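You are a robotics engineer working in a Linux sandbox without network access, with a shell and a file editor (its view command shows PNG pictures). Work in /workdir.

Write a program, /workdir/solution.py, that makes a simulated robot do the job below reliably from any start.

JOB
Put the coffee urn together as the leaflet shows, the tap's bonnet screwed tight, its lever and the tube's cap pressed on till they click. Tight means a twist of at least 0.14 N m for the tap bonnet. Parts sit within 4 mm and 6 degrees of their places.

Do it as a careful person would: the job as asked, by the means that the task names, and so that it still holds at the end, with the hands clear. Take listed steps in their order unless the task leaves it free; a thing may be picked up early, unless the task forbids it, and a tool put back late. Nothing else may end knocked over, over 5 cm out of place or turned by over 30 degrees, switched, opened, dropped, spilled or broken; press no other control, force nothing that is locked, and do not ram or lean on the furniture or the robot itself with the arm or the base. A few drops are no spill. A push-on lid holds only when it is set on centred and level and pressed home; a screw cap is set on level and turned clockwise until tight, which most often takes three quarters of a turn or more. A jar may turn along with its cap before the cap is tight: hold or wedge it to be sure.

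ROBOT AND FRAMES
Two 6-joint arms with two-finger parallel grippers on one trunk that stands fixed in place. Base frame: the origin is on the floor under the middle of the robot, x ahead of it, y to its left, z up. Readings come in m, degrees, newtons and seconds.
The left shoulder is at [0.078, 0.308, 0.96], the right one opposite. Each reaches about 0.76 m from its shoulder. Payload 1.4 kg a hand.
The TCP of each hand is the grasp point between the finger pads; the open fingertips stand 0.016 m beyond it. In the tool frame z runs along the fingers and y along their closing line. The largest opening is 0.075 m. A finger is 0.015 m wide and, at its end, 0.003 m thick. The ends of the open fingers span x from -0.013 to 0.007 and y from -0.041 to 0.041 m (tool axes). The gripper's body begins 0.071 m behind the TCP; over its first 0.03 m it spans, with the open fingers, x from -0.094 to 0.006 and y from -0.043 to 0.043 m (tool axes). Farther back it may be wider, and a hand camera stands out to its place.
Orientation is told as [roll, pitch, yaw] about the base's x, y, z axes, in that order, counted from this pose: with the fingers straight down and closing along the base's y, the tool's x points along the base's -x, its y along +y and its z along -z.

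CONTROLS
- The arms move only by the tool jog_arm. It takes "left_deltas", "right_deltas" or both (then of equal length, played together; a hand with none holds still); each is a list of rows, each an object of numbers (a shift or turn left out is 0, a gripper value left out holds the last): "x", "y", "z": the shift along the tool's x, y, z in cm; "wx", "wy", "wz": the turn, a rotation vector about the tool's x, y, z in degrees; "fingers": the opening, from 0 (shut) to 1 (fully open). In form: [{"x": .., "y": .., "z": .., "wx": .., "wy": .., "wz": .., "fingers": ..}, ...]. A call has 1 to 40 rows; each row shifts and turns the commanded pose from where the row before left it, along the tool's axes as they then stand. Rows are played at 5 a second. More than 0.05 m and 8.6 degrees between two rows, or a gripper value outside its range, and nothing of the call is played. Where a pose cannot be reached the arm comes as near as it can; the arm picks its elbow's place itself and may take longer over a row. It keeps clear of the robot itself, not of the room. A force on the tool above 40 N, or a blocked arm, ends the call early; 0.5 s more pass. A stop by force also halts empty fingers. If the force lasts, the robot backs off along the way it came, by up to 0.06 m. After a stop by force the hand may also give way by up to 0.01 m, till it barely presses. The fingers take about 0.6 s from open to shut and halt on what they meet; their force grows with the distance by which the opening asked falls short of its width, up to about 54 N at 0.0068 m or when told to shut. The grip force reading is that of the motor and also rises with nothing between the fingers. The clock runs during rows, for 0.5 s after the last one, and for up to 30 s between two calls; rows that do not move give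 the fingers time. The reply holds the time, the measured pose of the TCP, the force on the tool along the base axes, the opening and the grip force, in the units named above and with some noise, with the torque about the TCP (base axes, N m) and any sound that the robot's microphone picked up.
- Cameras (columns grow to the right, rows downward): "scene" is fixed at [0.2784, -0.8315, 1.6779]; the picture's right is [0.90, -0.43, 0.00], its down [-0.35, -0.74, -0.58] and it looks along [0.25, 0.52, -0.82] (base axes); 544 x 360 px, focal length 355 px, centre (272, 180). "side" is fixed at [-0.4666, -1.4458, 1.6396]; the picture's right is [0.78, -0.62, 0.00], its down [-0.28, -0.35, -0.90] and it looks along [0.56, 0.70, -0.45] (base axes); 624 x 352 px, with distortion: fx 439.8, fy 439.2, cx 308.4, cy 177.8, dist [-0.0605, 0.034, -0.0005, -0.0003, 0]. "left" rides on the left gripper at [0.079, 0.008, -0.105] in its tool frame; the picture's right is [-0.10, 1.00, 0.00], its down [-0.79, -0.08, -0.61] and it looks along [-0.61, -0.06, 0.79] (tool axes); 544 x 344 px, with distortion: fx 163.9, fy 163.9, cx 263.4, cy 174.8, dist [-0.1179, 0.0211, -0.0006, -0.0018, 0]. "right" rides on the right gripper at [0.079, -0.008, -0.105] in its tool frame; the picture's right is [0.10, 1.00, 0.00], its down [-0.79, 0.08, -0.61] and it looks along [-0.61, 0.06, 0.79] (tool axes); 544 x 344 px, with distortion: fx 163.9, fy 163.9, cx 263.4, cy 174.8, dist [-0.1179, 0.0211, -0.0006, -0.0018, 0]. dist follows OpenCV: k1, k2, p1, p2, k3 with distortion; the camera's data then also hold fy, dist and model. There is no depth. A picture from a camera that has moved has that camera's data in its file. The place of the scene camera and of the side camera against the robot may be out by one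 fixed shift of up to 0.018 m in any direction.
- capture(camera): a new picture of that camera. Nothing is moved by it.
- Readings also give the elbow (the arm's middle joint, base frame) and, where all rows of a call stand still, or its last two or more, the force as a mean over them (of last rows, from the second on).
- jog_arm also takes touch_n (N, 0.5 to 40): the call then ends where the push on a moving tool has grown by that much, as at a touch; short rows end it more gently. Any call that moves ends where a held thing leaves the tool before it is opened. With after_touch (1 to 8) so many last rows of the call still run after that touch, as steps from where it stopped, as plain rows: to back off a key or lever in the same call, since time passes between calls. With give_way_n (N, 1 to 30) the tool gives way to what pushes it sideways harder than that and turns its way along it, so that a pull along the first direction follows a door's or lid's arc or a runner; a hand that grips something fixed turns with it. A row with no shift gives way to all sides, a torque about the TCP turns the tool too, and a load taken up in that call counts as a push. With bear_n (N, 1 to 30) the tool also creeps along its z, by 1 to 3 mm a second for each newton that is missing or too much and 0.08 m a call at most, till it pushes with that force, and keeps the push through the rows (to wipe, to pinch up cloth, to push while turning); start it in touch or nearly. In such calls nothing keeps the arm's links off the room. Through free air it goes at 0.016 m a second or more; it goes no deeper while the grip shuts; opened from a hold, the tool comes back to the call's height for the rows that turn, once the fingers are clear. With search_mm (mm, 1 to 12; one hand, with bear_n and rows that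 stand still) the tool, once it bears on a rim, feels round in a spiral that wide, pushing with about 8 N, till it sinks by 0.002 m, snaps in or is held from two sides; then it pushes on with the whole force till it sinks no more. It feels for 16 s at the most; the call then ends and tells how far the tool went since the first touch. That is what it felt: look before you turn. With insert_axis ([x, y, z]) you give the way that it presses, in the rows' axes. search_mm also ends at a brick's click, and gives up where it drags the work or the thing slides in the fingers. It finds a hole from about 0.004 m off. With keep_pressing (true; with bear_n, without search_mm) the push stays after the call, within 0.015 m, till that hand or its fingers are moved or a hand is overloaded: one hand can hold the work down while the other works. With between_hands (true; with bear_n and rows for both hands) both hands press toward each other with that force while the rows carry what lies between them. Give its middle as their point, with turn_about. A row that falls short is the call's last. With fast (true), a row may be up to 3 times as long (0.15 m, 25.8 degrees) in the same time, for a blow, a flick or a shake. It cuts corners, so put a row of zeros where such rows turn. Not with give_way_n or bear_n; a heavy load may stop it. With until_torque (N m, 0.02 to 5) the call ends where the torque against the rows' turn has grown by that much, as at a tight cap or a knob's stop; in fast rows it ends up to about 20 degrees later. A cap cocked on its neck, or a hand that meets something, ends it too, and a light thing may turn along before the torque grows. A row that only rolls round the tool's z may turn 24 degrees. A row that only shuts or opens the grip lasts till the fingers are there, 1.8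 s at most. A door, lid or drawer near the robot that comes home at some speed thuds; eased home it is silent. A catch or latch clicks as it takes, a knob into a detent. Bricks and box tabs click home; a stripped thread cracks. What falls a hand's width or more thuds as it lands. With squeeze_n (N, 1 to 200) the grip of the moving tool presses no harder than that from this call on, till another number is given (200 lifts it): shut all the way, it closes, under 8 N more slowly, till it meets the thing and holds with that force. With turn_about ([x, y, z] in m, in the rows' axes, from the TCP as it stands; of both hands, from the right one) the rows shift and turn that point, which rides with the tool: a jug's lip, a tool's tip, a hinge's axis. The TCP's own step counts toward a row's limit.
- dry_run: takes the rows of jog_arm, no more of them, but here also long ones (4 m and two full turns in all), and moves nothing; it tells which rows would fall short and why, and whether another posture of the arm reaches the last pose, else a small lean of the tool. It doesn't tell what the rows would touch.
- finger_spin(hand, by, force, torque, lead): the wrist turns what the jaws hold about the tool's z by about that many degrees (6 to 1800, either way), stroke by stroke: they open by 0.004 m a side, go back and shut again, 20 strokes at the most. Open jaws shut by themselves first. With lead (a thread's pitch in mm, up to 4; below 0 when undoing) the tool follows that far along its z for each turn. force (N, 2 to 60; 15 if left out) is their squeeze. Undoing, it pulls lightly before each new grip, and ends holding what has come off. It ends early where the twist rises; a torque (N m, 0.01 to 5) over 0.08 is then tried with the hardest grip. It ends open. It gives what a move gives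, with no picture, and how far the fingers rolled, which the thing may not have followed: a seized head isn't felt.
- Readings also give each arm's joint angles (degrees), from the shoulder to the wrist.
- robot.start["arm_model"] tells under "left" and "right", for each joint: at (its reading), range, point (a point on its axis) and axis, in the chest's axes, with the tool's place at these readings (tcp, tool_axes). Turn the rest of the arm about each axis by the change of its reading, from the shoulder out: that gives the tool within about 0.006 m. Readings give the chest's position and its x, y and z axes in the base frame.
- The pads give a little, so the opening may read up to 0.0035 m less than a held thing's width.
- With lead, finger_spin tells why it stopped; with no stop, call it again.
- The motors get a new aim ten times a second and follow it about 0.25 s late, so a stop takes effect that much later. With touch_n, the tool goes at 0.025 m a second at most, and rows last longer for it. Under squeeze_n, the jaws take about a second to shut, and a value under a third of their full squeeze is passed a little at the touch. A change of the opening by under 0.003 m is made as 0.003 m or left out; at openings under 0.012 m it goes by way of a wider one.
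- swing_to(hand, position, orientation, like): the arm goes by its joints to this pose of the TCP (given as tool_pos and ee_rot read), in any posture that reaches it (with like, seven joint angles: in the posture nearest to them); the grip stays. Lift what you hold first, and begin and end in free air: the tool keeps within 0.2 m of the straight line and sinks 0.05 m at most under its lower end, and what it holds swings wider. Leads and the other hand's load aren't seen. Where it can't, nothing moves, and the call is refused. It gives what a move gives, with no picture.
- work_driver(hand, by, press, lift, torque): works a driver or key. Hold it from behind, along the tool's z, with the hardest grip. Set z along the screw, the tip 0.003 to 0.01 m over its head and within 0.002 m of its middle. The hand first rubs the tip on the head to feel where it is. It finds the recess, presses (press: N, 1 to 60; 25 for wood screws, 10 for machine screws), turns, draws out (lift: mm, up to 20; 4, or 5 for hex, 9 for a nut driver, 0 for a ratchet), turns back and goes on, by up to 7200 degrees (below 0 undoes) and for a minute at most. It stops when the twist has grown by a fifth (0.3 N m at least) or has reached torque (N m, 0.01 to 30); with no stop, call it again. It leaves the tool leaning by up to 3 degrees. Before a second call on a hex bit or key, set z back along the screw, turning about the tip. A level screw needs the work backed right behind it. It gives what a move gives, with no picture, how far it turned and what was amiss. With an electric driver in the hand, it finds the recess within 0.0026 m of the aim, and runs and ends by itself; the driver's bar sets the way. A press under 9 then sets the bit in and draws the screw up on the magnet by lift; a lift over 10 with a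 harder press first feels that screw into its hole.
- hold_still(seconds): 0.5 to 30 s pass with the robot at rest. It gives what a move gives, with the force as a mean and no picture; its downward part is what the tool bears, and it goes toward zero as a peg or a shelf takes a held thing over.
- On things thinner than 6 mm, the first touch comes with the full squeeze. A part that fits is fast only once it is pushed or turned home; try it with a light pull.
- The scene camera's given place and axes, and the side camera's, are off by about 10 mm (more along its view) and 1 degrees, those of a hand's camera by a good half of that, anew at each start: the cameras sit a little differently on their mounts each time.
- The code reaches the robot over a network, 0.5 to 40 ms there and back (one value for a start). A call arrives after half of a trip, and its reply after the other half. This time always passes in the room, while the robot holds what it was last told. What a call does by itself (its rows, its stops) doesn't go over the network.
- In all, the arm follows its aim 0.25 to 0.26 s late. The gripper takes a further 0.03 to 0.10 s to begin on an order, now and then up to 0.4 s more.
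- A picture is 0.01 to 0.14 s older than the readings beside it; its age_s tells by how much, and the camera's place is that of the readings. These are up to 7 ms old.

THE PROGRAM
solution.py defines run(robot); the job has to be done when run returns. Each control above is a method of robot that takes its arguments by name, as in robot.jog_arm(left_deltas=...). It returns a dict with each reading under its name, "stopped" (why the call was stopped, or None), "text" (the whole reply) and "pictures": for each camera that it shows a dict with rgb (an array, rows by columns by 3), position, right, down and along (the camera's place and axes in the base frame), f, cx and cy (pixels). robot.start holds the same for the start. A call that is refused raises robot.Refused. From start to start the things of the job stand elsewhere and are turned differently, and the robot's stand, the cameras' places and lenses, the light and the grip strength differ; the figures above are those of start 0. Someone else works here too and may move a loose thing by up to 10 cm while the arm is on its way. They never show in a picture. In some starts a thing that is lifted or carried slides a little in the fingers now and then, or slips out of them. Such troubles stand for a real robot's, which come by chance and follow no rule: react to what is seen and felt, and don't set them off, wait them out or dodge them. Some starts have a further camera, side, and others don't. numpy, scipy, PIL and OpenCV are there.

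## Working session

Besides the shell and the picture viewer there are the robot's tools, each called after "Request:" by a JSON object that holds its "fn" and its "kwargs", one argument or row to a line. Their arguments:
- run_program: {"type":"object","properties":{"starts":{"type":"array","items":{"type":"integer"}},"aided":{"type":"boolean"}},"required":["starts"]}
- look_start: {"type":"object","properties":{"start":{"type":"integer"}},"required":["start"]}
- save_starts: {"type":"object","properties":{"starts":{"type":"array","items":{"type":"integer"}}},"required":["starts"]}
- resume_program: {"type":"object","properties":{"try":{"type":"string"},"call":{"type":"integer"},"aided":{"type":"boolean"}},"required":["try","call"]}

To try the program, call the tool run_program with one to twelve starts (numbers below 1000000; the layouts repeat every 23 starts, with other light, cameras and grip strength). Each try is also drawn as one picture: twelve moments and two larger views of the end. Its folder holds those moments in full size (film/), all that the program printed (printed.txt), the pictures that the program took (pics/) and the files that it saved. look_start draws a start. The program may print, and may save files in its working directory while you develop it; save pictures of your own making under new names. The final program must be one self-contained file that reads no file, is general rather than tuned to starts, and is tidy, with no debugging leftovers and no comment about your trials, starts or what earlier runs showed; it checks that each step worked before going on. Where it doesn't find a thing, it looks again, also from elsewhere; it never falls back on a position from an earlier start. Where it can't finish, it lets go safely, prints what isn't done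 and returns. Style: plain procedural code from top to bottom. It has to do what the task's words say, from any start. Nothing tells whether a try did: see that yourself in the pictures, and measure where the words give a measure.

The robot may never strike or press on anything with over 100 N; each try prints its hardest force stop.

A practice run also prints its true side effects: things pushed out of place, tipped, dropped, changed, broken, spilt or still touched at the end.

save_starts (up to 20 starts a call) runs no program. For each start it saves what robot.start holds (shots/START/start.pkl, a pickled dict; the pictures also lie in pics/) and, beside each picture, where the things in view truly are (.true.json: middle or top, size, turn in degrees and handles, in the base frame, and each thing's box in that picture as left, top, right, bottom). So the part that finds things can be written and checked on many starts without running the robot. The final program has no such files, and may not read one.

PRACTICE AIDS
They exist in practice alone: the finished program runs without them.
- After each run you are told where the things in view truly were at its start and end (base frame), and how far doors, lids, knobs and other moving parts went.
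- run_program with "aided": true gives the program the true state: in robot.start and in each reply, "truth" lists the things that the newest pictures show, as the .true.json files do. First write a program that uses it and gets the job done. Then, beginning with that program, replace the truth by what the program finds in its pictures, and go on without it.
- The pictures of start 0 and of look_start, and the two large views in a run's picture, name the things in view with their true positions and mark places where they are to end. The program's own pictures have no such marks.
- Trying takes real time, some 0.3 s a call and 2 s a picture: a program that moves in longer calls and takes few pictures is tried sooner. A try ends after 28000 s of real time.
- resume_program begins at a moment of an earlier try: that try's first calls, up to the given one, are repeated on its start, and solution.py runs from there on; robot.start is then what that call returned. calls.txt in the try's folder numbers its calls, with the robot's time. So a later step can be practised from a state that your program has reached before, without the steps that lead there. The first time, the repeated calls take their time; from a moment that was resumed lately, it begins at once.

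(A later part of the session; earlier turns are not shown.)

```bash
cd /workdir && cat src/i_urn.py src/g_handle.py
```

```text
# ---------------------------------------------------------------- bringing the urn within reach
#
# Held by its tap or a handle, the urn slides like a trailer: it rolls toward the hand and turns about a point beyond its axis.

# The places to hold it by: where, the width there (m), the hand's headings and its pitches.
URN_GRIPS = [(TAP @ shift(z=0.098), 0.0306, range(135, 226, 15), range(20, 71, 10))] + [
    (shift(0, 0.122 * side, 0.2158) @ turn("x", -side * lean), 0.012, (0, 180), range(-20, 61, 20)) for side in (-1, 1) for lean in (20, 45, 70)]
URN_BULK = np.array([(0, 0, 20, 95), (125, 0, 80, 15), (165, 0, 70, 25), (0, -110, 215, 35), (0, 110, 215, 35)]) / 1000
WORK_ROOM = np.array([(0, 0, 20, 105), (165, 0, 50, 50), (190, 0, 150, 75), (0, -110, 215, 45), (0, 110, 215, 45)]) / 1000
HAND_BULK = np.array([(-5, 0, -25, 25), (-50, 0, -88, 52), (-44, 0, -150, 40), (75, 0, -110, 30)]) / 1000
# How far from the shoulder a part's seat may lie for easy work, and how far round the urn (degrees).
HANDY = {PLUNGER: (0.55, 85), SPRING: (0.55, 85), BONNET: (0.53, 72), LEVER: (0.55, 85), GLASS: (0.6, 110), CAP: (0.56, 110),
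         STEM: (0.58, 180), BASKET: (0.57, 180), SPREADER: (0.56, 180), LID: (0.6, 180)}


def urn_holds():
    """The holds that keep the hand clear of the urn itself, with the pose of the point that it turns about, and the width."""
    own, result = solids_of({name: pose_of(name) for name in POSE if name == URN or ON.get(name) == URN}), []
    for place, width, headings, pitches in URN_GRIPS:
        balls, pivot = hand_balls(width + 0.016), turn("z", bearing(place[:2, 3])) @ shift(-0.08 ** 2 / length(place[:2, 3]))
        holds = place @ pointing(*np.reshape(np.meshgrid(headings, pitches), (2, -1))) @ shift(0.002, 0, -0.004)
        gaps = (distances(own, carry(pose_of(URN) @ holds, balls[:, :3])) - balls[:, 3]).min(1)
        result += [(hold, pivot, width) for hold in holds[gaps > 0.004]]
    return map(np.array, zip(*result))


def awkwardness(poses, parts, fussy):
    """What it costs, counted in strokes, to fit these parts with the urn at each pose; the first part may be fussy."""
    total = 100 * np.maximum(0.09 - on_table(poses[:, :3, 3]), 0)
    for name in [name for name in parts if name in POSE]:
        seats, costs = (poses @ SEATS[name][0])[:, :2, 3], []
        far, round_ = HANDY[name] - fussy * (name == parts[0]) * np.array([0.025, 18])
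        fetch = {hand: length(pose_of(name)[:2, 3] - shoulder(hand)[:2]) for hand in SIDE}
        for hand in SIDE:
            reach = length(seats - shoulder(hand)[:2])
            behind = np.abs(wrap(bearing(seats - poses[:, :2, 3]) - bearing(shoulder(hand) - poses[:, :3, 3]))) - round_
            handed = fetch[hand] > max(0.64, min(fetch.values()))
            costs.append((np.maximum(np.abs(reach - far + 0.13) - 0.13, 0) / 0.025) ** 2 + (np.maximum(behind, 0) / 15) ** 2
                         + handed * (20 if name in ON_BOARD or fussy and name == parts[0] else 2))
        total = total + np.min(costs, 0)
    return total


def plan_strokes(parts, fussy, stuck):
    """The cheapest of many random series of strokes: for each the hand, the hold, its width and the urn's poses; and the things in their way."""
    holds, pivots, widths = urn_holds()
    things = [name for name in placed_things() if name != URN and ON[name] != URN]
    prices = np.array([2.0 if name in GRIPS and ON[name] is None and name not in stuck else 50.0 for name in things])

    def gaps(poses, balls):
        points = carry(poses, balls[:, :3])
        return np.stack([(distances(solids_of({name: pose_of(name)}), points, 0.17) - balls[:, 3]).min(-1) for name in things], -1)

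    start, count, steps = pose_of(URN)[None], 30000, 8
    ends, costs, blocked, series = start, np.zeros(1), np.zeros((1, len(things)), bool), [[]]
    best = awkwardness(start, parts, fussy)[0], [], blocked[0]
    for _ in range(3):
        before, k, hands = RANDOM.integers(len(ends), size=count), RANDOM.integers(len(holds), size=count), RANDOM.choice(list(SIDE), count)
        turns = np.linspace(*RANDOM.normal(0, 9, (2, count)), steps, axis=1)
        pulls, yaws = RANDOM.uniform(0, 0.03, (count, 1)), np.cumsum(turns, 1)
        x, y = (np.cumsum(pulls * f(np.radians(yaws - turns / 2)), 1) for f in (np.cos, np.sin))
        paths = (ends[before] @ pivots[k])[:, None] @ standing(*np.pad([x, y, yaws], ((0, 0), (0, 0), (1, 0))), 0) @ inverse(pivots[k])[:, None]
        tools, keep = paths @ holds[k, None], np.zeros(count, bool)
        for hand in SIDE:
            own = tools[hands == hand]
            keep[hands == hand] = (slack(aim(hand, own)) > 8).all(1) & (slack(aim(hand, backed(own[:, [0, -1]], 0.045))) > 5).all(1)
        if not keep.any():
            break
        before, k, hands, paths, tools = before[keep], k[keep], hands[keep], paths[keep], tools[keep]
        swept, pulled = gaps(paths[:, 1:], URN_BULK), np.cumsum(length(np.diff(tools[..., :3, 3], axis=1)), 1)
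        blocked = blocked[before] | (swept < 0.012).any(1) | (gaps(tools, HAND_BULK) < 0.012).any(1)
        risk = (np.maximum(0.015 + 0.25 * pulled[..., None] - swept, 0) * ~(blocked & (prices < 50))[:, None]).max((1, 2))
        costs = costs[before] + 1 + pulled[:, -1] + (risk / 0.02) ** 2
        series = [series[b] + [(hand, holds[i], widths[i], path)] for b, hand, i, path in zip(before, hands, k, paths)]
        at_last = blocked | (gaps(paths[:, -1], WORK_ROOM) < 0.012)
        totals = costs + at_last @ prices + awkwardness(paths[:, -1], parts, fussy)
        if totals.min() < best[0]:
            best = totals.min(), series[totals.argmin()], at_last[totals.argmin()]
        keep = np.argsort(totals + 50 * (costs + blocked @ prices + 1 > best[0]))[:300]
        ends, costs, blocked, series = paths[keep, -1], costs[keep], blocked[keep], [series[i] for i in keep]
    return best[1], [name for name, hit in zip(things, best[2]) if hit]


def haul(hand, hold, width, path):
    """Slide the urn through these poses. Held high up, it is lifted a little, or it would tip before it slides."""
    path = inverse(pose_of(URN)) @ path
    approach(hand, URN, hold, width + 0.016)
    set_fingers(hand, 0, squeeze_n=50)
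    if abs(opening(hand) - width) < 0.005:
        start, tool = pose_of(URN), tool_pose(hand)
        path = [a @ nudge(share * apart(a, b)) for a, b in zip(path, path[1:]) for share in (1 / 3, 2 / 3, 1)]
        tow(hand, start @ np.array(path) @ inverse(start) @ tool, 9 if hold[2, 3] > 0.15 else 2)
        POSE[URN] = upright(tool_pose(hand) @ inverse(tool) @ start)
    ASTRAY.add(URN)
    set_fingers(hand, width + 0.016)
    slide(hand, backed(tool_pose(hand), 0.06))
    take_stock()


def bring_urn_near(parts, fussy=0):
    """Slide and turn the urn till the hands can fit these parts, and first move what is in its way."""
    stuck = []
    for _ in range(12):
        strokes, in_the_way = plan_strokes(parts, fussy, stuck)
        if not strokes:
            return
        if in_the_way:
            balls = [(path, URN_BULK) for _, _, _, path in strokes] + [(path @ hold, HAND_BULK) for _, hold, _, path in strokes]
            balls += [(strokes[-1][3][-1:], WORK_ROOM)]
            balls = [np.r_[point, ball[3]] for poses, group in balls for points in carry(poses, group[:, :3]) for point, ball in zip(points, group)]
            if in_the_way[0] not in GRIPS or not sure(in_the_way[0]) or not set_aside(in_the_way[0], keep_off=balls):
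                stuck.append(in_the_way[0])
        else:
            haul(*strokes[0])


# ---------------------------------------------------------------- taking hold

# Where the pads hold a thing: height on its axis, its width there, how far beyond the TCP (mm); and the squeeze (N).
GRIPS = {PLUNGER: (48, 9.2, 9, 40), SPRING: (11.5, 16.6, 11, 50), BONNET: (11.5, 42.5, 11, 40), LEVER: (11, 19.4, 11, 50), GLASS: (169, 12, 10, 45),
         CAP: (16, 29.2, 8, 50), STEM: (181, 9.8, 7, 50), BASKET: (62, 18, 7, 50), SPREADER: (13.5, 31.5, 12, 40), LID: (41, 35, 9, 50)}
PITCHES, HEADINGS = np.r_[0:50:5, 50:65:2.5, 65:81:5], np.arange(0.0, 360, 10)


def grip(name, heading, pitch):
    """The tool's pose in the axes of a thing that it holds."""
    height, _, beyond, _ = GRIPS[name]
    return shift(z=height / 1000) @ pointing(heading, pitch) @ shift(0.002, 0, -beyond / 1000)


def all_holds(name, pose):
    """By pitch and heading. A thing that lies may be taken from either end; the fingertips stay off the table."""
    tools = pose @ grip(name, HEADINGS[None, :], (np.r_[-135:-20:5, 25:136:5] if lies(pose) else PITCHES)[:, None])
    tips = carry(tools, np.array([[-0.005, 0, 0.016], [0.004, 0, 0.016]]))[..., 2].min(-1)
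    return inverse(pose) @ shift(z=np.maximum(carry(pose, SKINS[name])[:, 2].min() + 0.001 - tips, 0)) @ tools


def gape(name):
    """The opening with which the fingers go round a thing."""
    return GRIPS[name][1] / 1000 + 0.016


def backed(tool, distance):
    """The tool drawn back square to its closing line, half along the fingers and half upward."""
    return tool @ shift(*np.moveaxis(distance * unit(tool[..., 2, :3] * [1, 0, 1] - [0, 0, 1]), -1, 0))


def ease(hand, tools, solids, width):
    """How comfortably the arm passes through each row of tool poses: up to 2, and below 0 where it cannot."""
    q = aim(hand, tools)
    joints = slack(q).min(-1)
    merit, able = np.full(joints.shape, -1.0), joints > 3
    if able.any():
        balls = hand_balls(width)
        far = length(balls[:, :3]) > 0.045 + width / 4
        body, tips = (clearance(hand, q[able].reshape(-1, 6), solids, b).reshape(-1, q.shape[-2]).min(1) for b in (balls[far], balls[~far]))
        twist = (np.abs(q[able][:, 0, 4] - 90) + np.abs(q[able][:, 0, 5])) / 1000
        merit[able] = np.where((body > 0.004) & (tips > 0.001), np.minimum(joints[able] / 25, 1) + np.minimum(body / 0.025, 1) - twist, -1)
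    return merit


def ease_of_taking(hand, name, pose, holds):
    """For a thing that stands at this pose."""
    tools = pose @ holds
    return ease(hand, np.stack([tools, shift(z=0.035) @ tools, backed(tools, 0.045)], -3), room({name: pose}), gape(name))


def varied(merit):
    """After a setback, chance has a say among the good choices."""
    return merit + (merit > 0.5) * RANDOM.uniform(0, 0.15 * NOW["setbacks"], merit.shape)


def approach(hand, name, hold, width):
    """Go, looking twice on the way, till the open fingers stand round a thing."""
    def goal():
        return pose_of(name) @ hold

    park(OTHER[hand], 45)
    set_fingers(hand, width)
    views = aim(hand, np.array([backed(goal(), far) @ turn("y", -more) for far in (0.13, 0.1, 0.07) for more in (0, 15)] + [backed(goal(), 0.045)]))
    travel(hand, views[np.argmax(np.minimum(clearance(hand, views, room(), tool_balls(hand)), 0.02))])
    expect(hand, name)
    travel(hand, aim(hand, backed(goal(), 0.04)), 0.01)
    expect(hand, name)
    glide(hand, backed(goal(), 0.008))
    glide(hand, goal())


def seat_in_fingers(hand, name):
    """The pads have centred the thing and set it square to their closing line."""
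    hand_over(name, hand)
    HELD[hand], height = name, GRIPS[name][0] / 1000
    closing = POSE[name][1, :3]
    lean = unit(np.cross(UP, closing))
    centred = POSE[name] @ shift(z=height) @ nudge(np.r_[0, 0, 0, -closing[2] * lean]) @ shift(z=-height)
    centred[1, 3] = 0
    fixed = np.array([np.r_[closing, 0, 0, 0] / 0.0002, np.r_[0, 0, 0, lean] / 0.005])
    add_doubt(name, doubt(0.5, 0.5, 1, 0) + 400 * np.linalg.pinv(fixed.T @ fixed))
    correct(hand, name, centred, fixed.T @ fixed)


def holding(hand):
    return abs(1000 * opening(hand) - GRIPS[HELD[hand]][1] + 1) < 4


def check_hold(hand):
    """If the thing has slipped out, it is to be sought below the hand."""
    if not holding(hand):
        name = HELD[hand]
        ASTRAY.add(name)
        DROPPED.add(name)
        believe(name, upright(pose_of(name)), doubt(20, 0.3, 0.1, 0))
        let_go(hand, None)
        raise Trouble(f"the {name} has slipped out of the {hand} hand")


def take(hand, name, hold):
    approach(hand, name, hold, gape(name))
    set_fingers(hand, 0, squeeze_n=GRIPS[name][3])
    seat_in_fingers(hand, name)
    check_hold(hand)
    glide(hand, shift(z=0.035) @ tool_pose(hand), 0.012)
    check_hold(hand)
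    look(hand, name)


def let_go(hand, carrier):
    name = HELD.pop(hand)
    hand_over(name, carrier)
    set_fingers(hand, gape(name))
    slide(hand, backed(tool_pose(hand), 0.045))


def upright(pose):
    return standing(pose[0, 3], pose[1, 3], bearing(pose[:, 0]))


def place_for(hand, places):
    """The first of these poses for the held thing that suits the hold, turned as suits best, and from how high it has to be let go."""
    name, solids = HELD[hand], room()
    for drop in (0, 0.008, 0.02, 0.04):
        for place in places:
            poses = place @ turn("z", HEADINGS)
            tools = shift(z=drop) @ poses @ inverse(POSE[name])
            merit = varied(ease(hand, np.stack([tools, shift(z=0.035) @ tools, backed(tools, 0.045)], -3), solids, gape(name)))
            merit[distances(solids, carry(shift(z=0.012) @ poses, SKINS[name])).min(1) < 0.01] = -1
            if merit.max() > 0.5:
                return poses[merit.argmax()], drop
    raise Trouble(f"there is no free place for the {name}")


def set_down(hand, places):
    name, (pose, drop) = HELD[hand], place_for(hand, places)
    travel(hand, aim(hand, shift(z=drop + 0.035) @ pose @ inverse(POSE[name])))
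    check_hold(hand)
    look(hand, name)
    glide(hand, shift(z=drop + 0.008) @ pose @ inverse(POSE[name]))
    lower(hand, shift(z=drop - 0.002) @ pose @ inverse(POSE[name]))
    let_go(hand, None)
    believe_resting(name, pose)
    expect(hand, name)


def free_places(name, hands, keep_off=()):
    """Poses on the table for a thing, the best first: far from all others and from the balls to keep off, and handy for these hands.
    It stands (but the sight tube is too slender), or else it lies across the last of these arms."""
    radius = length(SKINS[name][:, :2]).max()
    spots = standing(*np.mgrid[0:1:0.02, -1:1:0.02].reshape(2, -1))
    reach = np.array([length(spots[:, :2, 3] - shoulder(hand)[:2]) for hand in hands])
    usable = (on_table(spots[:, :3, 3]) > min(radius - 0.01, 0.045)) & (reach.min(0) > 0.27) & (reach.max(0) < 0.62)
    spots, reach = spots[usable], reach[:, usable]
    axis = spots[:, None, :3, 3] + UP * np.array([0.01, 0.06, 0.11])[:, None]
    others = solids_of({other: pose for other, pose in placed_things().items() if other != name})
    gap = distances(others, axis).min(1)
    for ball in keep_off:
        gap = np.minimum(gap, length(axis - ball[:3]).min(1) - ball[3])
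    gap -= max(radius + 0.012, 0.04)
    order = np.argsort(np.abs(reach - 0.44).max(0) - 4 * np.minimum(gap, 0.05))
    spots = spots[order[gap[order] > 0]]
    lying = [spot @ turn("z", bearing(spot[:3, 3] - shoulder(hands[-1])) + across) @ rest(name, *RESTS[name][0])
             for spot in spots[:120:4] for across in (-100, 100)]
    return list(spots[:40]) * (name != GLASS) + lying * (name not in WIDE)


def set_aside(name, also_for=(), keep_off=(), suits=lambda place: True):
    """Move a thing to a free place that suits, where these hands can take it too. False if there is no way."""
    holds = all_holds(name, pose_of(name))
    for hand in (nearer_hand(name), OTHER[nearer_hand(name)]):
        taking, places = ease_of_taking(hand, name, pose_of(name), holds), free_places(name, [hand, *also_for], keep_off)
        for k, place in enumerate(places if taking.max() > 0 else ()):
            merit = varied(np.minimum(taking, ease_of_taking(hand, name, place, holds).max(1, keepdims=True)) + 0.1 * taking)
            if merit.max() > 0.5 and suits(place):
                take(hand, name, holds.reshape(-1, 4, 4)[merit.argmax()])
                set_down(hand, places[k:])
                return True
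    return False


def nearer_hand(name):
    return min(SIDE, key=lambda hand: length(pose_of(name)[:3, 3] - shoulder(hand)))


def stroke_lid_near():
    """Stroke the lid a little toward the nearer hand: the fingertips catch at the foot of its dome. False if there is no way."""
    pose, hand = pose_of(LID), nearer_hand(LID)
    way = unit((shoulder(hand) - pose[:3, 3]) * [1, 1, 0])
    headings, pitches = np.reshape(np.meshgrid(np.arange(-30, 31, 10), PITCHES), (2, -1))
    holds = turn("z", bearing(way) - bearing(pose[:, 0])) @ shift(0.07, 0, 0.021) @ pointing(180 + headings, pitches) @ shift(-0.004, 0, -0.016)
    merit = ease_of_taking(hand, LID, pose, holds) - (pitches + np.abs(headings)) / 200
    if merit.max() < 0 or distances(room({LID: None}), carry(shift(*(0.015 * way + 0.012 * UP)) @ pose, SKINS[LID])).min() < 0.005:
        return False
    approach(hand, LID, holds[merit.argmax()], 0.014)
    lower(hand, shift(z=-0.007) @ tool_pose(hand))
    tow(hand, shift(*np.linspace(0 * way, 0.045 * way, 9).T) @ tool_pose(hand), -13)
    believe(LID, shift(*0.008 * way) @ pose_of(LID), doubt(5, 0.3, 0.1, 0))
    glide(hand, backed(tool_pose(hand), 0.07))
    expect(hand, LID)
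    return True
```

```bash
cd /workdir && cat src/h_put.py src/d_vision2.py
```

```text
# ---------------------------------------------------------------- putting in

# Where a part ends, in the urn's axes; how far above that it meets its guide, and how far above it is let go or worked home (mm).
SEATS = {PLUNGER: (TAP @ shift(z=0.078), 36, 2), SPRING: (TAP @ shift(z=0.097), 35, 18), BONNET: (TAP @ shift(z=0.1025), 29.5, 5),
         LEVER: (TAP @ shift(z=0.1205), 11.5, 4), GLASS: (GAUGE @ shift(z=0.083), 164, 8), CAP: (GAUGE @ shift(z=0.238), 21, 7),
         STEM: (shift(z=0.05), 15, 2), BASKET: (shift(z=0.162), 80, 5), SPREADER: (shift(z=0.224), 16, 3), LID: (shift(z=0.251), 12, -1)}
ON_TAP = (PLUNGER, SPRING, BONNET, LEVER)
FASTENED = (BONNET, LEVER, CAP)
THREAD, TWIST = 0.002, 0.28   # the bonnet's pitch (m); twice the twist that it needs (N m), as the joints' friction blurs the reading
# Where a part is offered, try after try: ahead of the hand and to its left (mm). A part that bears on a rim creeps ahead.
OFFERS = np.array([(-0.5, 0), (-2, 0), (1, 0), (-0.5, 1.5), (-0.5, -1.5), (-3.5, 0)])


def ease_of_putting(hand, name, holds):
    """For holds given as the tool's pose in the axes of the seat."""
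    seat, mouth, free = SEATS[name]
    low, high = (pose_of(URN) @ seat @ shift(z=up / 1000) @ holds for up in (free, mouth + 20))
    return ease(hand, np.stack([low, high, backed(low, 0.045)], -3), room({name: None}), GRIPS[name][1] / 1000 + 0.012)


def ease_by_spin(hand):
    """For the part in the hand, turned on its seat by each of the HEADINGS."""
    name = HELD[hand]
    merit = ease_of_putting(hand, name, turn("z", HEADINGS) @ inverse(POSE[name]))
    return np.where((name != LEVER) | (HEADINGS % 180 == 0), merit, -1)


def best_hold(hand, name, place=None):
    """The hold with which the hand best takes the part and, if it can, puts it in; how well it can do both, and each alone.
    With a place, the part is thought to rest there, turned as suits best."""
    pose = pose_of(name) if place is None else place
    holds = all_holds(name, pose)
    taking, putting = ease_of_taking(hand, name, pose, holds), ease_of_putting(hand, name, holds)
    if name == BONNET:
        putting = np.minimum(putting, (putting > 1).sum(1, keepdims=True) / 8)
    if name == LEVER:   # its paddle is wider than its hub, and turns if a finger meets it
        putting[np.abs(holds[..., 1, 1]) > 0.7] = -1
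    putting = np.maximum(putting, np.roll(putting, len(HEADINGS) // 2, 1)) if name == LEVER and place is None else putting.max(1, keepdims=True)
    merit = varied(np.minimum(taking, putting) + 0.1 * (taking + putting) - 0.005 * np.abs(bearing(-holds[..., 2, [2, 0]]) - 30))
    hold = holds.reshape(-1, 4, 4)[(merit if merit.max() > 0.3 else varied(taking)).argmax()]
    return dict(hold=hold, both=merit.max(), taking=taking.max(), putting=putting.max())


def over_seat(name, spin, up):
    """The tool's pose that holds the part so many mm over its seat."""
    return pose_of(URN) @ SEATS[name][0] @ turn("z", spin) @ shift(z=up / 1000) @ inverse(POSE[name])


def off_seat(name):
    """How far the part's axis passes beside the mouth of its guide, how far the part is above its seat (mm), and its tilt (degrees)."""
    seat, mouth, _ = SEATS[name]
    axis, foot = (inverse(seat) @ relative(URN, name)[0])[:3, 2:].T * [[1], [1000]]
    return length(foot[:2] + (mouth - foot[2]) * axis[:2]), foot[2], np.degrees(np.arccos(min(axis[2], 1)))


def seated(name):
    beside, above, tilt = off_seat(name)
    return beside < 4 and abs(above) < 3.5 and tilt < 2.5


def press_home(hand, clicks):
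    """Press down harder and harder, taking out any push to the side, till there is one more click; then ease off."""
    start, ordered, idle, push = angles(hand), read_tool(hand), reading(hand, "ft_force"), -8 * UP
    for _ in range(9):
        target = pushing(hand, start, push)
        stopped, ordered = jog(hand, rows_along([ordered, target]) + [{}] * 2)["stopped"], target
        felt = reading(hand, "ft_force") - idle
        if stopped or NOW["clicks"] > clicks or felt[2] > 28:
            break
        push = push + [0.7 * felt[0], 0.7 * felt[1], -5]
    if not stopped:
        jog(hand, rows_along([ordered, read_tool(hand)]) + [{}])
    return NOW["clicks"] > clicks


def orbit(hand, name, degrees, drop=0.0, **options):
    """Swing the hand round the thing's upright axis; gives the degrees that it went, and why it stopped."""
    start, count = tool_pose(hand), int(abs(degrees) / 8) + 1
    axis = shift(*pose_of(name)[:3, 3])
    poses = [as_read(hand, axis @ turn("z", degrees * k / count) @ shift(z=-drop * k / count) @ inverse(axis) @ start) for k in range(1, count + 1)]
    reply = jog(hand, rows_along([read_tool(hand)] + poses) + [{}], **options)
    return wrap(bearing((tool_pose(hand) @ inverse(start))[:, 0]) - degrees / 2) + degrees / 2, reply["stopped"]


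def screw_tight(hand, spin):
    """Turn the bonnet clockwise, stroke by stroke, till the twist stops the hand twice running.
    If that comes too soon, the bonnet sits cocked and is turned off again."""
    free = ease_by_spin(hand)
    free = np.roll(free, -int(spin / 10)) > 0.6 * free.max()
    first, last = 10 * (np.argmin(free[:10].tolist() + [False]) - 1), -10 * np.argmin(free[:-10:-1].tolist() + [False])
    at, total, stops, undoing = 0.0, 0.0, 0, False
    while first != last and -60 < total < 1800 and stops < 5:
        went, stopped = orbit(hand, BONNET, last - at, THREAD * (at - last) / 360, until_torque=2 * TWIST if undoing else TWIST)
        at, total = at + went, total - went
        stops = (stops + 1 if abs(went) < 30 else 1) if stopped else 0
        if stops == 2 and not undoing:
            if total > 800:
                return True
            first, last, undoing = last, first, True
        set_fingers(hand, gape(BONNET))
        at += orbit(hand, BONNET, first - at)[0]
        slide(hand, over_seat(BONNET, spin + at, max(0, 5.7 - 1000 * THREAD * total / 360)))
        set_fingers(hand, 0, squeeze_n=30)
    return False


def watch(hand):
    """Look at the part in the hand and at the urn. A wide part hides the urn from that hand, so the other one looks too."""
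    name = HELD[hand]
    shares = look(hand, name, URN)
    if name in WIDE:
        shares[URN] = np.fmax(shares[URN], look(OTHER[hand], URN, name)[URN])
    return shares


def offer(hand, spin, aside, level):
    """Line the part up, so many mm over its seat, and lower it. True if it has gone into its guide."""
    name, shares = HELD[hand], []
    free = SEATS[name][2]
    aside = shift(*carry(turn("z", bearing(tool_pose(hand)[:, 1]) - 90), np.r_[aside, 0][None] / 1000)[0])
    for up in (12, 7, 4):
        check_hold(hand)
        shares.append(watch(hand))
        if ease_by_spin(hand)[HEADINGS == spin] < 0:
            return False
        glide(hand, aside @ over_seat(name, spin, level + up))
    if all(share[URN] < ABSENT for share in shares):
        lose(URN)
    if shares[-1][name] < ABSENT:
        return False
    glide(hand, aside @ over_seat(name, spin, level + 2.5))
    glide(hand, aside @ over_seat(name, spin, max(free, level - 7)), 0.003)
    for up in [*np.arange(level - 45, free + 15, -45), free]:
        lower(hand, aside @ over_seat(name, spin, up))
        check_hold(hand)
        absent = watch(hand)[name] < ABSENT
        beside, above, tilt = off_seat(name)
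        if absent or beside > 4 or tilt > 6 or above > up + 4:
            return False
    return True


def leave_on_seat(hand, spin):
    """Let go of the part. If it is loose and shows from outside, see that it stays."""
    name = HELD[hand]
    let_go(hand, URN)
    believe(name, SEATS[name][0] @ turn("z", spin), doubt(2, 2, 2, 0) if name == LID else doubt(0.7, 0.7, 0.7, 2 * (name == LEVER)), URN)
    gone = look(hand, URN, name)[name] < ABSENT and name in (PLUNGER, GLASS, LID)
    gone = gone and not sight(hand, name, (pose_of(name) @ shift(z=GRIPS[name][0] / 1000))[:3, 3], angles(hand), ABSENT)
    if name == LID:
        look(OTHER[hand], URN, LID)
    if gone or name == LID and not seated(LID):
        hand_over(name, None)
        lose(name)


def put_in(hand):
    """Fit the part in the hand to the urn. False if it does not go in as it is held."""
    name, merit = HELD[hand], varied(ease_by_spin(hand))
    spin, (seat, mouth, _) = HEADINGS[merit.argmax()], SEATS[name]
    if merit.max() < 0:
        return False
    park(OTHER[hand], 45)
    point, level = np.r_[(pose_of(URN) @ seat)[:2, 3], TABLE + (0.14 if name in ON_TAP else 0.26)], mouth
    if name not in WIDE and not sight(hand, URN, point, aim(hand, over_seat(name, spin, level + 20)), SEEN):
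        lose(URN)
    travel(hand, aim(hand, over_seat(name, spin, level + 20)))
    if name in WIDE and not sight(OTHER[hand], URN, point, angles(OTHER[hand]), SEEN):
        lose(URN)
    for aside in OFFERS * (2 if name == LID else 1):
        clicks = NOW["clicks"]
        done = offer(hand, spin, aside, level) or name in (LEVER, CAP) and NOW["clicks"] > clicks
        if done and name in FASTENED:
            done = screw_tight(hand, spin) if name == BONNET else press_home(hand, clicks)
            add_doubt(URN, doubt(2, 0, 0, 2))
        if done:
            leave_on_seat(hand, spin)
            return True
        add_doubt(URN, doubt(1, 0, 0, 1))
        beside, above, _ = off_seat(name)
        level = mouth - 30 if above < mouth - 40 and beside < 6 else mouth
        glide(hand, shift(z=(level + 20 - above) / 1000) @ tool_pose(hand), 0.006)
    glide(hand, shift(z=(mouth - level) / 1000) @ tool_pose(hand), 0.006)
    return False


# ---------------------------------------------------------------- finding and following the things

SEEN, ABSENT = 0.55, 0.33   # shares of a thing's edges that agree with a picture


def recall(picture):
    """Let the filter's arms stand as they did when the picture was taken."""
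    for hand in SIDE:
        set_angles(hand, picture["angles"][hand])


def trial(picture, name, solids=None, move=0.0):
    """Fit a thing where the filter expects it; it may also have made a move of this covariance."""
    expected, matrix = relative(picture["camera"], name)
    return fit(picture, name, expected, matrix @ NOW["doubt"] @ matrix.T + move, solids)


def observe(picture, name, solids=None, moves=()):
    """Correct the filter by a thing in a picture. Gives the share of its edges that agree, and nan if it is out of sight.
    Each move is a covariance and the merit below which it is tried; the thing has made it if that fits much better."""
    def merit(fitted):
        return fitted["share"] - 0.012 * fitted["surprise"]

    found, made = trial(picture, name, solids), None
    if found is None or name == URN and found["count"] < 60:
        return np.nan
    for move, below in moves:
        other = trial(picture, name, solids, move) if merit(found) < below else None
        if other and other["count"] > 0.7 * found["count"] and merit(other) > max(0.58, merit(found) + 0.08):
            found, made = other, move
    if found["share"] < SEEN or found["surprise"] > 25:
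        return min(found["share"], 0.9 * SEEN)
    if made is not None:
        add_doubt(name, made)
    weight = np.linalg.solve(found["weight"] @ doubt(0.2, 0.2, 0.1, 0.1) + np.eye(6), found["weight"])
    correct(picture["camera"], name, found["pose"], weight, found["ahead"])
    return found["share"]


def unexplained(picture, but=()):
    """The picture with the arms and the known things blanked out."""
    clear, back = picture["clear"].copy(), inverse(pose_of(picture["camera"]))
    solids = [(pose_of(other), solid) for other in SHAPES if sure(other) and other not in but for solid in SHAPES[other]]
    solids += [(np.eye(4), solid) for hand in SIDE if ON[picture["camera"]] != hand for solid in arm_solids(hand, angles(hand))]
    for pose, solid in solids:
        blank(picture, clear, carry(back @ pose, skin(solid)), 1)
    return dict(picture, clear=clear)


def likeness(picture, solids, poses, step):
    """For each pose in the room: the share of the edges that agree with the picture, and the share that is in view."""
    seen, result = (inverse(pose_of(picture["camera"])) @ poses).astype(np.float32), np.zeros((2, len(poses)))
    samples = edge_samples(solids, 0.006)
    middle = carry(seen, samples["place"].mean(0)[None])[:, 0]
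    chosen = np.flatnonzero(colours(np.ones_like(picture["clear"]), project(picture, middle)) > 0)
    for count, share in ((14, 1.0), (70, 0.08)):
        few = {key: value[np.linspace(0, len(value) - 1, count).astype(int)] for key, value in samples.items()}
        chosen = chosen[np.argsort(-result[0, chosen])[:int(share * len(chosen)) + 300]]
        result[0] = 0
        for part in np.array_split(chosen, len(chosen) // 2000 + 1) if len(chosen) else ():
            reach = np.clip(0.7 * step * picture["f"] / length(middle[part]), 1.6, 5)[:, None, None]
            scores, shows, faces = edge_scores(picture, few, seen[part], reach)
            result[:, part] = np.array([(scores * shows).sum(1), shows.sum(1)]) / (faces.sum(1) + 1)
    return result


def seek(name, pictures, solids, step, yaws, blur):
    """The few poses in reach at which the solids, standing upright, agree best with the pictures."""
    grid = np.stack(np.meshgrid(np.arange(-0.1, 1.0, step), np.arange(-1.05, 1.05, step), yaws, indexing="ij"), -1)
    near = np.min([length(grid[..., :2] - shoulder(hand)[:2]) for hand in SIDE], 0)
    free = (near > 0.15) & (near < (0.95 if name == LEAFLET else 0.85))
    poses = standing(*grid[free].T)
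    agree, view, sharp = np.zeros((3,) + free.shape)
    for picture in pictures:
        recall(picture)
        maps = np.zeros((2,) + free.shape)
        maps[:, free] = likeness(unexplained(picture), solids, poses, step)
        size = 2 * int(round(blur / step)) + 1
        agree, view, sharp = agree + maximum_filter(maps[0], (size, size, 1)), view + maps[1], sharp + maps[0]
    merit = ((0.8 * agree + 0.2 * sharp) / (view + 1.5))[free]
    best, least = [], max(0.2, 0.7 * merit.max())
    while merit.max() > least and len(best) < 4:
        best.append(poses[merit.argmax()])
        merit[length(poses[:, :2, 3] - best[-1][:2, 3]) < 0.04] = 0
    return best
```

```bash
cd /workdir && cat dev/kmv.py; cat dev/ks.sh; cat dev/ed.py; grep -n "^def room" -A12 src/*.py; grep -n "^def placed_things" -A6 src/*.py; grep -n "^def clearance" -A22 src/*.py; grep -n "^def hand_balls" -A16 src/*.py; grep -n "^def arm_balls" -A16 src/*.py
```

```text
# how often a moved part cannot be taken, and why
import sys,collections
args=sys.argv[1:]; __name__='x'
exec(open('/workdir/dev/ks.py').read())
R=np.random.default_rng(5); C=collections.Counter(); _fetch=fetch; CASES=[]
def moved(name):
    P=pose_of(name)
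    while True:
        a,r=R.uniform(0,2*np.pi),R.uniform(0.03,0.1); Q=shift(r*np.cos(a),r*np.sin(a))@P
        if distances(solids_of({o:p for o,p in placed_things().items() if o!=name}),carry(Q,SKINS[name])).min()>0.018 and on_table(Q[:3,3])>-0.03: return Q
def fetch(name):
    if ON[name] is None:
        P=POSE[name]
        for k in range(int(args[1])):
            POSE[name]=P; POSE[name]=Q=moved(name); H=all_holds(name,Q); C[name,'all']+=1
            if max(ease_of_taking(h,name,Q,H).max() for h in SIDE)<0.5:
                why=[]
                for o in [o for o in placed_things() if o!=name and ON[o] is None]:
                    S=room({m:None for m in POSE if m in SHAPES and (m==o or ON[m]==o)}); T=Q@H
                    if max(ease(h,np.stack([T,shift(z=.035)@T,backed(T,.045)],-3),S,gape(name)).max() for h in SIDE)>0.5: why.append(o.split()[-1])
                C[name,' '.join(why) or 'reach']+=1; CASES.append((s,name,why,keep_beliefs()))
                CASES[-1][-1][3].pop('robot')
        POSE[name]=P
    _fetch(name)
for s in eval(args[0]):
    begin=_begin; robot=setup(s,1); begin=lambda r:None
    try: run(robot)
    except Exception as e: print(s,repr(e))
pickle.dump((C,CASES),open('/tmp/mv_%s.pkl'%args[2],'wb'))
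#!/bin/bash
export OMP_NUM_THREADS=1 OPENBLAS_NUM_THREADS=1
cd /workdir
timeout 560 python3 dev/ks.py "range($1,$2,2)" > /tmp/k0.txt 2>&1 &
timeout 560 python3 dev/ks.py "range($1+1,$2,2)" > /tmp/k1.txt 2>&1
wait; cat /tmp/k0.txt /tmp/k1.txt
def _p(f): return '/workdir/'+(f if '/' in f else 'src/'+f+'.py')
def sub(f,a,b,n=1):
    f=_p(f); s=open(f).read(); assert s.count(a)>=1,(f,a[:70]); open(f,'w').write(s.replace(a,b) if n==0 else s.replace(a,b,n))
def cut(f,start,end,new):
    f=_p(f); s=open(f).read(); i=s.index(start); j=s.index(end,i) if end else len(s); open(f,'w').write(s[:i]+new+s[j:])
src/e_motion.py:66:def room(changes=(), arm=None):
src/e_motion.py-67-    """All that has to be kept clear of: the things (some perhaps elsewhere, or None for away), the table, the trunk and an arm."""
src/e_motion.py-68-    poses = {name: pose for name, pose in dict(placed_things(), **dict(changes)).items() if pose is not None}
src/e_motion.py-69-    return solids_of(poses, SURROUNDINGS + (arm_solids(arm, angles(arm)) if arm else []))
src/e_motion.py-70-
src/e_motion.py-71-
src/e_motion.py-72-def clearance(hand, q, solids, balls):
src/e_motion.py-73-    """How far the arm stays from the solids and from its own upper arm, for each set of joint angles."""
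src/e_motion.py-74-    q = np.atleast_2d(q)
src/e_motion.py-75-    result = np.full(len(q), -1.0)
src/e_motion.py-76-    ahead = (turn("z", SIDE[hand] * q[:, 0]) @ shift(*-shoulder(hand)) @ links(hand, q)[2])[:, 0, 3]
src/e_motion.py-77-    usable = np.flatnonzero((slack(q) > 0) & (ahead > 0.08))
src/e_motion.py-78-    for part in np.array_split(usable, len(usable) // 40 + 1) if len(usable) else ():
src/e_motion.py:41:def placed_things():
src/e_motion.py-42-    return {name: pose_of(name) for name in SHAPES if name in POSE and name not in HELD.values()}
src/e_motion.py-43-
src/e_motion.py-44-
src/e_motion.py-45-def arm_balls(hand, q, tool_balls):
src/e_motion.py-46-    """Centres and radii of the balls of an arm, from the forearm on, at joint angles q."""
src/e_motion.py-47-    frames = links(hand, q)[1:3] + (true_tool(hand, q),)
src/e_motion.py:72:def clearance(hand, q, solids, balls):
src/e_motion.py-73-    """How far the arm stays from the solids and from its own upper arm, for each set of joint angles."""
src/e_motion.py-74-    q = np.atleast_2d(q)
src/e_motion.py-75-    result = np.full(len(q), -1.0)
src/e_motion.py-76-    ahead = (turn("z", SIDE[hand] * q[:, 0]) @ shift(*-shoulder(hand)) @ links(hand, q)[2])[:, 0, 3]
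src/e_motion.py-77-    usable = np.flatnonzero((slack(q) > 0) & (ahead > 0.08))
src/e_motion.py-78-    for part in np.array_split(usable, len(usable) // 40 + 1) if len(usable) else ():
src/e_motion.py-79-        centres, radii = arm_balls(hand, q[part], balls)
src/e_motion.py-80-        result[part] = (distances(solids, centres) - radii).min(1)
src/e_motion.py-81-        own = carry(inverse(links(hand, q[part])[0]), centres[:, 9:])
src/e_motion.py-82-        own[..., 2] -= np.clip(own[..., 2], -0.05, UPPER_ARM)
src/e_motion.py-83-        result[part] = np.minimum(result[part], (length(own) - radii[9:]).min(1) - 0.06)
src/e_motion.py-84-    return result
src/e_motion.py-85-
src/e_motion.py-86-
src/e_motion.py-87-def between(a, b, step=1.5):
src/e_motion.py-88-    return np.linspace(a, b, int(np.abs(b - a).max() / step) + 2)
src/e_motion.py-89-
src/e_motion.py-90-
src/e_motion.py-91-def route(hand, start, goal, solids, balls, margin):
src/e_motion.py-92-    """Waypoints in joint space from start to goal that keep the margin, or None (two trees grown toward each other)."""
src/e_motion.py-93-    at_ends = clearance(hand, np.array([start, goal]), solids, balls)
src/e_motion.py-94-
src/a_geometry.py:134:def hand_balls(width):
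src/a_geometry.py-135-    """Balls (x, y, z, radius in the tool's axes) that make up the fingers, the gripper and the camera."""
src/a_geometry.py-136-    balls = [(72, 0, -112, 25), (80, 0, -120, 20), (45, 0, -124, 11), (20, 0, -124, 11), (-44, 0, -118, 32), (-44, 0, -148, 32)]
src/a_geometry.py-137-    balls += [(-76, 0, -104, 13)] + [(-89, s * (500 * width + y), -62, 7) for y in (5, 18) for s in (-1, 1)]
src/a_geometry.py-138-    balls += [(x, y, -84, 17) for x in (-78, -55, -32, -10) for y in (-28, 0, 28)] + [(-4, y, -68, 10) for y in (-36, -18, 0, 18, 36)]
src/a_geometry.py-139-    for z in (14.5, 8, 1, -7, -17, -29, -42, -55):
src/a_geometry.py-140-        half = 1.5 + 0.15 * (14.5 - z)
src/a_geometry.py-141-        back, front = np.interp(z, [-60, -42, -4, 16], [-88, -56, -13, -5]), np.interp(z, [-4, 16], [7, 4])
src/a_geometry.py-142-        balls += [(x, s * (500 * width + half), z, half) for x in np.linspace(back + half, front - half, 3) for s in (-1, 1)]
src/a_geometry.py-143-    return np.array(balls) / 1000
src/a_geometry.py-144-
src/a_geometry.py-145-
src/a_geometry.py-146-ARM_BALLS = [np.array(b) / 1000 for b in (
src/a_geometry.py-147-    [(0, 0, z, 48) for z in (0, 66, 132, 198, 264)],
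src/a_geometry.py-148-    [(x, 0, 60, 40) for x in (45, 95, 145, 195, 245)],
src/a_geometry.py-149-    [(0, 0, 0, 36), (30, 0, 0, 36), (62, 0, 0, 35), (45, 0, 45, 35)])]
src/e_motion.py:45:def arm_balls(hand, q, tool_balls):
src/e_motion.py-46-    """Centres and radii of the balls of an arm, from the forearm on, at joint angles q."""
src/e_motion.py-47-    frames = links(hand, q)[1:3] + (true_tool(hand, q),)
src/e_motion.py-48-    groups = ARM_BALLS[1:] + [tool_balls]
src/e_motion.py-49-    return np.concatenate([carry(f, g[:, :3]) for f, g in zip(frames, groups)], -2), np.concatenate([g[:, 3] for g in groups])
src/e_motion.py-50-
src/e_motion.py-51-
src/e_motion.py-52-def tool_balls(hand, width=None, load=True):
src/e_motion.py-53-    balls = hand_balls(opening(hand) if width is None else width)
src/e_motion.py-54-    if load and hand in HELD:
src/e_motion.py-55-        balls = np.r_[balls, np.pad(carry(POSE[HELD[hand]], SKINS[HELD[hand]]), ((0, 0), (0, 1)))]
src/e_motion.py-56-    return balls
src/e_motion.py-57-
src/e_motion.py-58-
src/e_motion.py-59-def arm_solids(hand, q):
src/e_motion.py-60-    """An arm as a few solids, for the other arm to keep clear of."""
src/e_motion.py-61-    upper, fore, wrist, tool = links(hand, q)
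```

```bash
cd /workdir && cat src/e_motion.py | sed -n 1,44p; sed -n 91,240p src/e_motion.py; cat dev/ks.py
```

```text
# ---------------------------------------------------------------- keeping clear

def solids_of(poses, more=()):
    """The solids of these things, as the inverses of their poses and their sizes."""
    solids = [(pose @ s["at"], s["size"]) for name, pose in poses.items() for s in SHAPES[name]]
    solids += [(s["at"], s["size"]) for s in more]
    return inverse(np.array([s[0] for s in solids])), np.array([s[1] for s in solids])


def distances(solids, points, most=0.1):
    """From each point to the nearest solid; negative inside."""
    back, size = solids
    flat = points.reshape(-1, 3)
    low, high = flat.min(0), flat.max(0)
    centres = -np.einsum("sji,sj->si", back[:, :3, :3], back[:, :3, 3])
    near = length(centres - np.clip(centres, low, high)) < length(size[:, :3]) + most
    back, size = back[near].astype(np.float32), size[near].astype(np.float32)[..., None]
    x, y, z = (np.abs(back[:, k, :3] @ flat.T.astype(np.float32) + back[:, k, 3:]) for k in range(3))
    r = np.sqrt(x * x + y * y)
    side = np.maximum(np.maximum(x - size[:, 0], y - size[:, 1]), np.maximum(r - size[:, 3], size[:, 4] - r))
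    z -= size[:, 2]
    gap = np.sqrt(np.maximum(side, 0) ** 2 + np.maximum(z, 0) ** 2) + np.minimum(np.maximum(side, z), 0)
    return gap.min(0, initial=most).reshape(points.shape[:-1])


def skin(solid):
    """Points all over a solid."""
    hx, hy, hz, radius, _ = solid["size"]
    around = np.linspace(0, 2 * np.pi, max(6, int(min(radius, 0.1) * 360)), endpoint=False)
    ring = [(radius * np.cos(a), radius * np.sin(a)) for a in around] if radius < 1 else [(i * hx, j * hy) for i in (-1, 1) for j in (-1, 1)]
    levels = np.linspace(-hz, hz, int(hz / 0.012) + 2) if hz > 0.003 else [-hz]
    return carry(solid["at"], np.array([(x, y, z) for x, y in ring for z in levels]))


SKINS = {name: np.concatenate([skin(solid) for solid in SHAPES[name]]) for name in SHAPES}
HEIGHT = {name: SKINS[name][:, 2].max() for name in SHAPES}


def placed_things():
    return {name: pose_of(name) for name in SHAPES if name in POSE and name not in HELD.values()}


def route(hand, start, goal, solids, balls, margin):
    """Waypoints in joint space from start to goal that keep the margin, or None (two trees grown toward each other)."""
    at_ends = clearance(hand, np.array([start, goal]), solids, balls)

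    def free_share(a, b):
        line = between(a, b)
        need = np.minimum(margin, np.min([gap - 0.002 + 0.0006 * np.abs(line - end).max(1) for gap, end in zip(at_ends, (start, goal))], 0))
        for k in range(0, len(line), 20):
            bad = np.flatnonzero(clearance(hand, line[k:k + 20], solids, balls) < need[k:k + 20])
            if len(bad):
                return max(0, k + bad[0] - 2) / (len(line) - 1)
        return 1.0

    def grow(tree, toward):
        nearest = int(np.argmin([length(node - toward) for node, _ in tree]))
        share = free_share(tree[nearest][0], toward)
        if share > 0:
            tree.append((tree[nearest][0] + share * (toward - tree[nearest][0]), nearest))
        return share

    def branch(tree):
        nodes, k = [], len(tree) - 1
        while k is not None:
            nodes.append(tree[k][0])
            k = tree[k][1]
        return nodes

    trees = [[(start, None)], [(goal, None)]]
    if grow(trees[0], goal) == 1:
        return [goal]
    for attempt in range(600):
        mine, theirs = trees[attempt % 2], trees[1 - attempt % 2]
        near = start + RANDOM.uniform() * (goal - start) if attempt % 4 < 2 else mine[RANDOM.integers(len(mine))][0]
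        sample = np.clip(near + RANDOM.normal([0, -8, -4, 0, 0, 0], [12, 16, 16, 16, 10, 14]) * (1 + attempt / 200), LOW + 3, HIGH - 3)
        if grow(mine, sample) > 0 and grow(theirs, mine[-1][0]) == 1:
            break
    else:
        return None
    path = branch(trees[0])[::-1] + branch(trees[1])[1:]
    for _ in range(25):
        i, j = np.sort(RANDOM.uniform(0, len(path) - 1, 2))
        a, b = (path[int(k)] + k % 1 * (path[int(k) + 1] - path[int(k)]) for k in (i, j))
        if int(i) < int(j) and free_share(a, b) == 1:
            path = path[:int(i) + 1] + [a, b] + path[int(j) + 1:]
    kept = [start]
    for node, after in zip(path[1:], path[2:]):
        if free_share(kept[-1], after) < 1:
            kept.append(node)
    return kept[1:] + [goal]


# ---------------------------------------------------------------- moving

def rows_along(poses):
    steps = []
    for a, b in zip(poses, poses[1:]):
        way = apart(a, b)
        count = int(max(length(way[:3]) / 0.048, np.degrees(length(way[3:])) / 8.4)) + 1
        steps += [apart(a @ nudge(way * k / count), a @ nudge(way * (k + 1) / count)) for k in range(count)]
    return [dict(zip(("x", "y", "z", "wx", "wy", "wz"), map(float, np.r_[100 * s[:3], np.degrees(s[3:])]))) for s in steps]


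def jog(hand, rows, **options):
    """Play the rows; the reply of the last call."""
    for k in range(0, len(rows), 40):
        reply = call("jog_arm", **{f"{hand}_deltas": rows[k:k + 40]}, **options)
        if reply["stopped"]:
            break
    return reply


def follow(hand, waypoints, pace=1.0):
    """Go through waypoints in joint space, starting and ending gently."""
    q = np.concatenate([between(a, b, 0.25) for a, b in zip([angles(hand)] + waypoints, waypoints)])
    tools = links(hand, q)[3]
    moved = np.diff(tools, axis=0)
    cost = np.maximum(length(moved[:, :3, 3]) / 0.04, np.linalg.norm(moved[:, :3, :3], axis=(1, 2)) / 0.185) / pace
    cost = np.r_[0, np.cumsum(cost)]
    marks = np.r_[0, np.linspace(0.4, cost[-1] - 0.4, int(cost[-1]) + 2), cost[-1]] if cost[-1] > 1 else np.array([0, 0.5, 1]) * cost[-1]
    q = np.stack([np.interp(marks, cost, column) for column in q.T], 1)
    return jog(hand, rows_along(links(hand, q)[3]) + [{}])


def travel(hand, goal, margin=0.02):
    """Take the arm round everything to these joint angles."""
    solids, balls = room(arm=OTHER[hand]), tool_balls(hand)
    if clearance(hand, goal, solids, balls)[0] < 0:
        raise Trouble(f"the {hand} arm has no room where it is to go")
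    for _ in range(3):
        if np.abs(angles(hand) - goal).max() < 1.5:
            return
        path = route(hand, angles(hand), goal, solids, balls, margin) or route(hand, angles(hand), goal, solids, balls, margin / 2)
        if path is None:
            raise Trouble(f"the {hand} arm finds no free way")
        reply = follow(hand, path, 0.7 if hand in HELD else 1.0)
        if reply["stopped"]:
            raise Trouble(f"the {hand} arm was stopped: {reply['stopped']}")


def slide(hand, goal, step=0.02, degrees=5, rest=1, **options):
    """Take the true tool straight to a pose."""
    start, way = tool_pose(hand), apart(tool_pose(hand), goal)
    count = int(max(length(way[:3]) / step, np.degrees(length(way[3:])) / degrees)) + 1
    poses = [as_read(hand, start @ nudge(way * k / count)) for k in range(1, count + 1)]
    return jog(hand, rows_along([read_tool(hand)] + poses) + [{}] * rest, **options)


def glide(hand, goal, step=0.02):
    """Slide through what should be free air."""
    reply = slide(hand, goal, step)
    if reply["stopped"]:
        raise Trouble(f"the {hand} hand was stopped: {reply['stopped']}")


def lower(hand, goal):
    """Take the tool gently down to a pose, or as far as it goes."""
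    left = np.inf
    for _ in range(4):
        slide(hand, goal, 0.004, touch_n=6)
        before, left = left, (tool_pose(hand) - goal)[2, 3]
        if left < 0.0015 or before - left < 0.001:
            break


def pushing(hand, q, force):
    """The pose to order so that the soft arm, standing at q, pushes with this force (base axes)."""
    tips = links(hand, q + 0.01 * np.eye(7, 6))[3][:, :3] @ [0, 0, 0.01, 1]
    torques = (tips[:6] - tips[6]) @ force / np.radians(0.01)
    return links(hand, np.clip(q + np.degrees(torques / STIFFNESS), LOW, HIGH))[3]


def tow(hand, tools, lift):
    """Take the tool through these poses against a steady load, lifting with this force. Make up for how far it trails,
    and ease off at the end."""
    ordered = pushing(hand, angles(hand), lift * UP)
    if jog(hand, rows_along([read_tool(hand), ordered]) + [{}])["stopped"]:
        return
    for part in np.array_split(tools, 3) + [tools[-1:]]:
        poses = [read_tool(hand)] + [as_read(hand, tool) for tool in part]
        ordered = ordered @ inverse(poses[0]) @ poses[-1]
        if jog(hand, rows_along(poses) + [{}])["stopped"]:
            return
    jog(hand, rows_along([ordered, read_tool(hand)]) + [{}])


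def set_fingers(hand, width, **options):
    return jog(hand, [{"fingers": float(np.clip(width / OPEN, 0, 1))}], **options)
# kinematic stand-in: tests the planning only
import os; os.environ["KIN"]="1"
exec(open('/workdir/dev/load.py').read())
import sys, traceback
LAY=pickle.load(open('/workdir/dev/layouts.pkl','rb'))
class Kin:
    class Refused(Exception): pass
    def __init__(s):
        s.T={h:links(h,station(h,45))[3] for h in SIDE}; s.w={h:0.03 for h in SIDE}; s.t=0; s.start=dict(s.read(),pictures={c:dict(position=[0,0,0],right=[1,0,0],down=[0,1,0],along=[0,0,1]) for c in ('left','right','scene')}); s.turned=0
    def read(s,**k):
        r=dict(time=s.t,text='',stopped=None)
        for h in SIDE:
            T=s.T[h]; e=Rotation.from_matrix((T@turn('y',180))[:3,:3]).as_euler('xyz',degrees=True)
            r.update({h+'_tool_pos':T[:3,3],h+'_ee_rot':e,h+'_gripper_width':s.w[h],h+'_ft_force':[0,0,0],h+'_joint angles':np.insert(joints_for(h,T),2,0)})
        r.update(k); return r
    def jog_arm(s,**k):
        for h in SIDE:
            for row in k.get(h+'_deltas',()):
                d=np.array([row.get(a,0) for a in ('x','y','z','wx','wy','wz')],float)
                if length(d[:3])>5 or length(d[3:])>8.6: print('   ROW TOO LONG',d)
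                s.T[h]=s.T[h]@nudge(np.r_[d[:3]/100,np.radians(d[3:])]); s.t+=0.2
                if slack(joints_for(h,s.T[h]))<-1: print('   OUT OF REACH',h,joints_for(h,s.T[h])); raise RuntimeError
                if 'fingers' in row: s.w[h]=row['fingers']*OPEN or NOW['w']
        s.t+=0.5
        if 'until_torque' in k:
            s.turned+=sum(length(np.array([r.get(a,0) for a in('wx','wy','wz')])) for h in SIDE for r in k.get(h+'_deltas',())); EV.append('.')
            if s.turned>1080: return s.read(stopped='torque')
        return s.read(text='heard: snap' if 'bear_n' in k else '')
EV=[]
def look(hand,*first,**k): return {n:1.0 for n in first}
def take_stock():
    ASTRAY.clear()
    for h in SIDE: park(h,0)
def press_home(hand, clicks): return True
def pushing(hand,q,f): return links(hand,q)[3]
def report(t): raise t
def check_hold(hand): pass
_approach=approach
def approach(hand,name,hold,width):
    NOW['w']=width-0.016; _approach(hand,name,hold,width)
    EV.append('%s:%s%.0f'%(hand[0].upper(),name.split()[-1][:4],np.degrees(np.arccos(-(pose_of(name)@hold)[2,2]))))
_haul=haul
def haul(hand,hold,width,path):
    _haul(hand,hold,width,path); EV.append('(%s %.2f %.2f %.0f)'%('tap' if width>.02 else 'handle',*POSE[URN][:2,3],bearing(POSE[URN][:,0]))); TR.append(path)
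_set_down=set_down
def set_down(hand,spot): n=HELD[hand]; _set_down(hand,spot); EV.append('(down %.2f %.2f)'%tuple(POSE[n][:2,3]))
_dn=stroke_lid_near
def stroke_lid_near():
    r=_dn(); EV.append('(drawn %s)'%r); return r
_orbit=orbit
def orbit(hand,name,degrees,drop=0.0,**k):
    went,st=_orbit(hand,name,degrees,drop,**k)
    return (-5 if st else went),st
TR=[]
def setup(s,jit=0):
    robot=Kin(); begin(robot); EV.clear(); TR.clear()
    R=np.random.default_rng(s); G=standing(*R.normal(0,0.015*jit,2),R.normal(0,2*jit),0)
    for n,p in LAY[s%23].items(): believe(n,G@p,doubt(.5,.2,.1,.5))
    for n,p in ON_BOARD.items(): believe(n,p,doubt(.5,.2,.1,.5),BOARD)
    for h in SIDE: POSE[h+' camera']=shift(*CAM0[h][:3,3]); POSE[h+' camera'][:3,:3]=Rotation.from_matrix(CAM0[h][:3,:3]).as_matrix(); ON[h+' camera']=h
    note_the_table(); return robot
def survey(): pass
_begin=begin
if __name__=='__main__':
  for s in eval(sys.argv[1]):
    begin=_begin; robot=setup(s,s>=23); t0=time.time(); begin=lambda r:None
    try: run(robot); res='ok'
    except Exception as e: res='FAIL %r'%e; print([(f.name,f.lineno) for f in traceback.extract_tb(e.__traceback__)][3:])
    print(s,res,'%.0fs sim %.0fs cpu'%(robot.t,time.time()-t0),' '.join(EV).replace('. ','.'),flush=True)
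```

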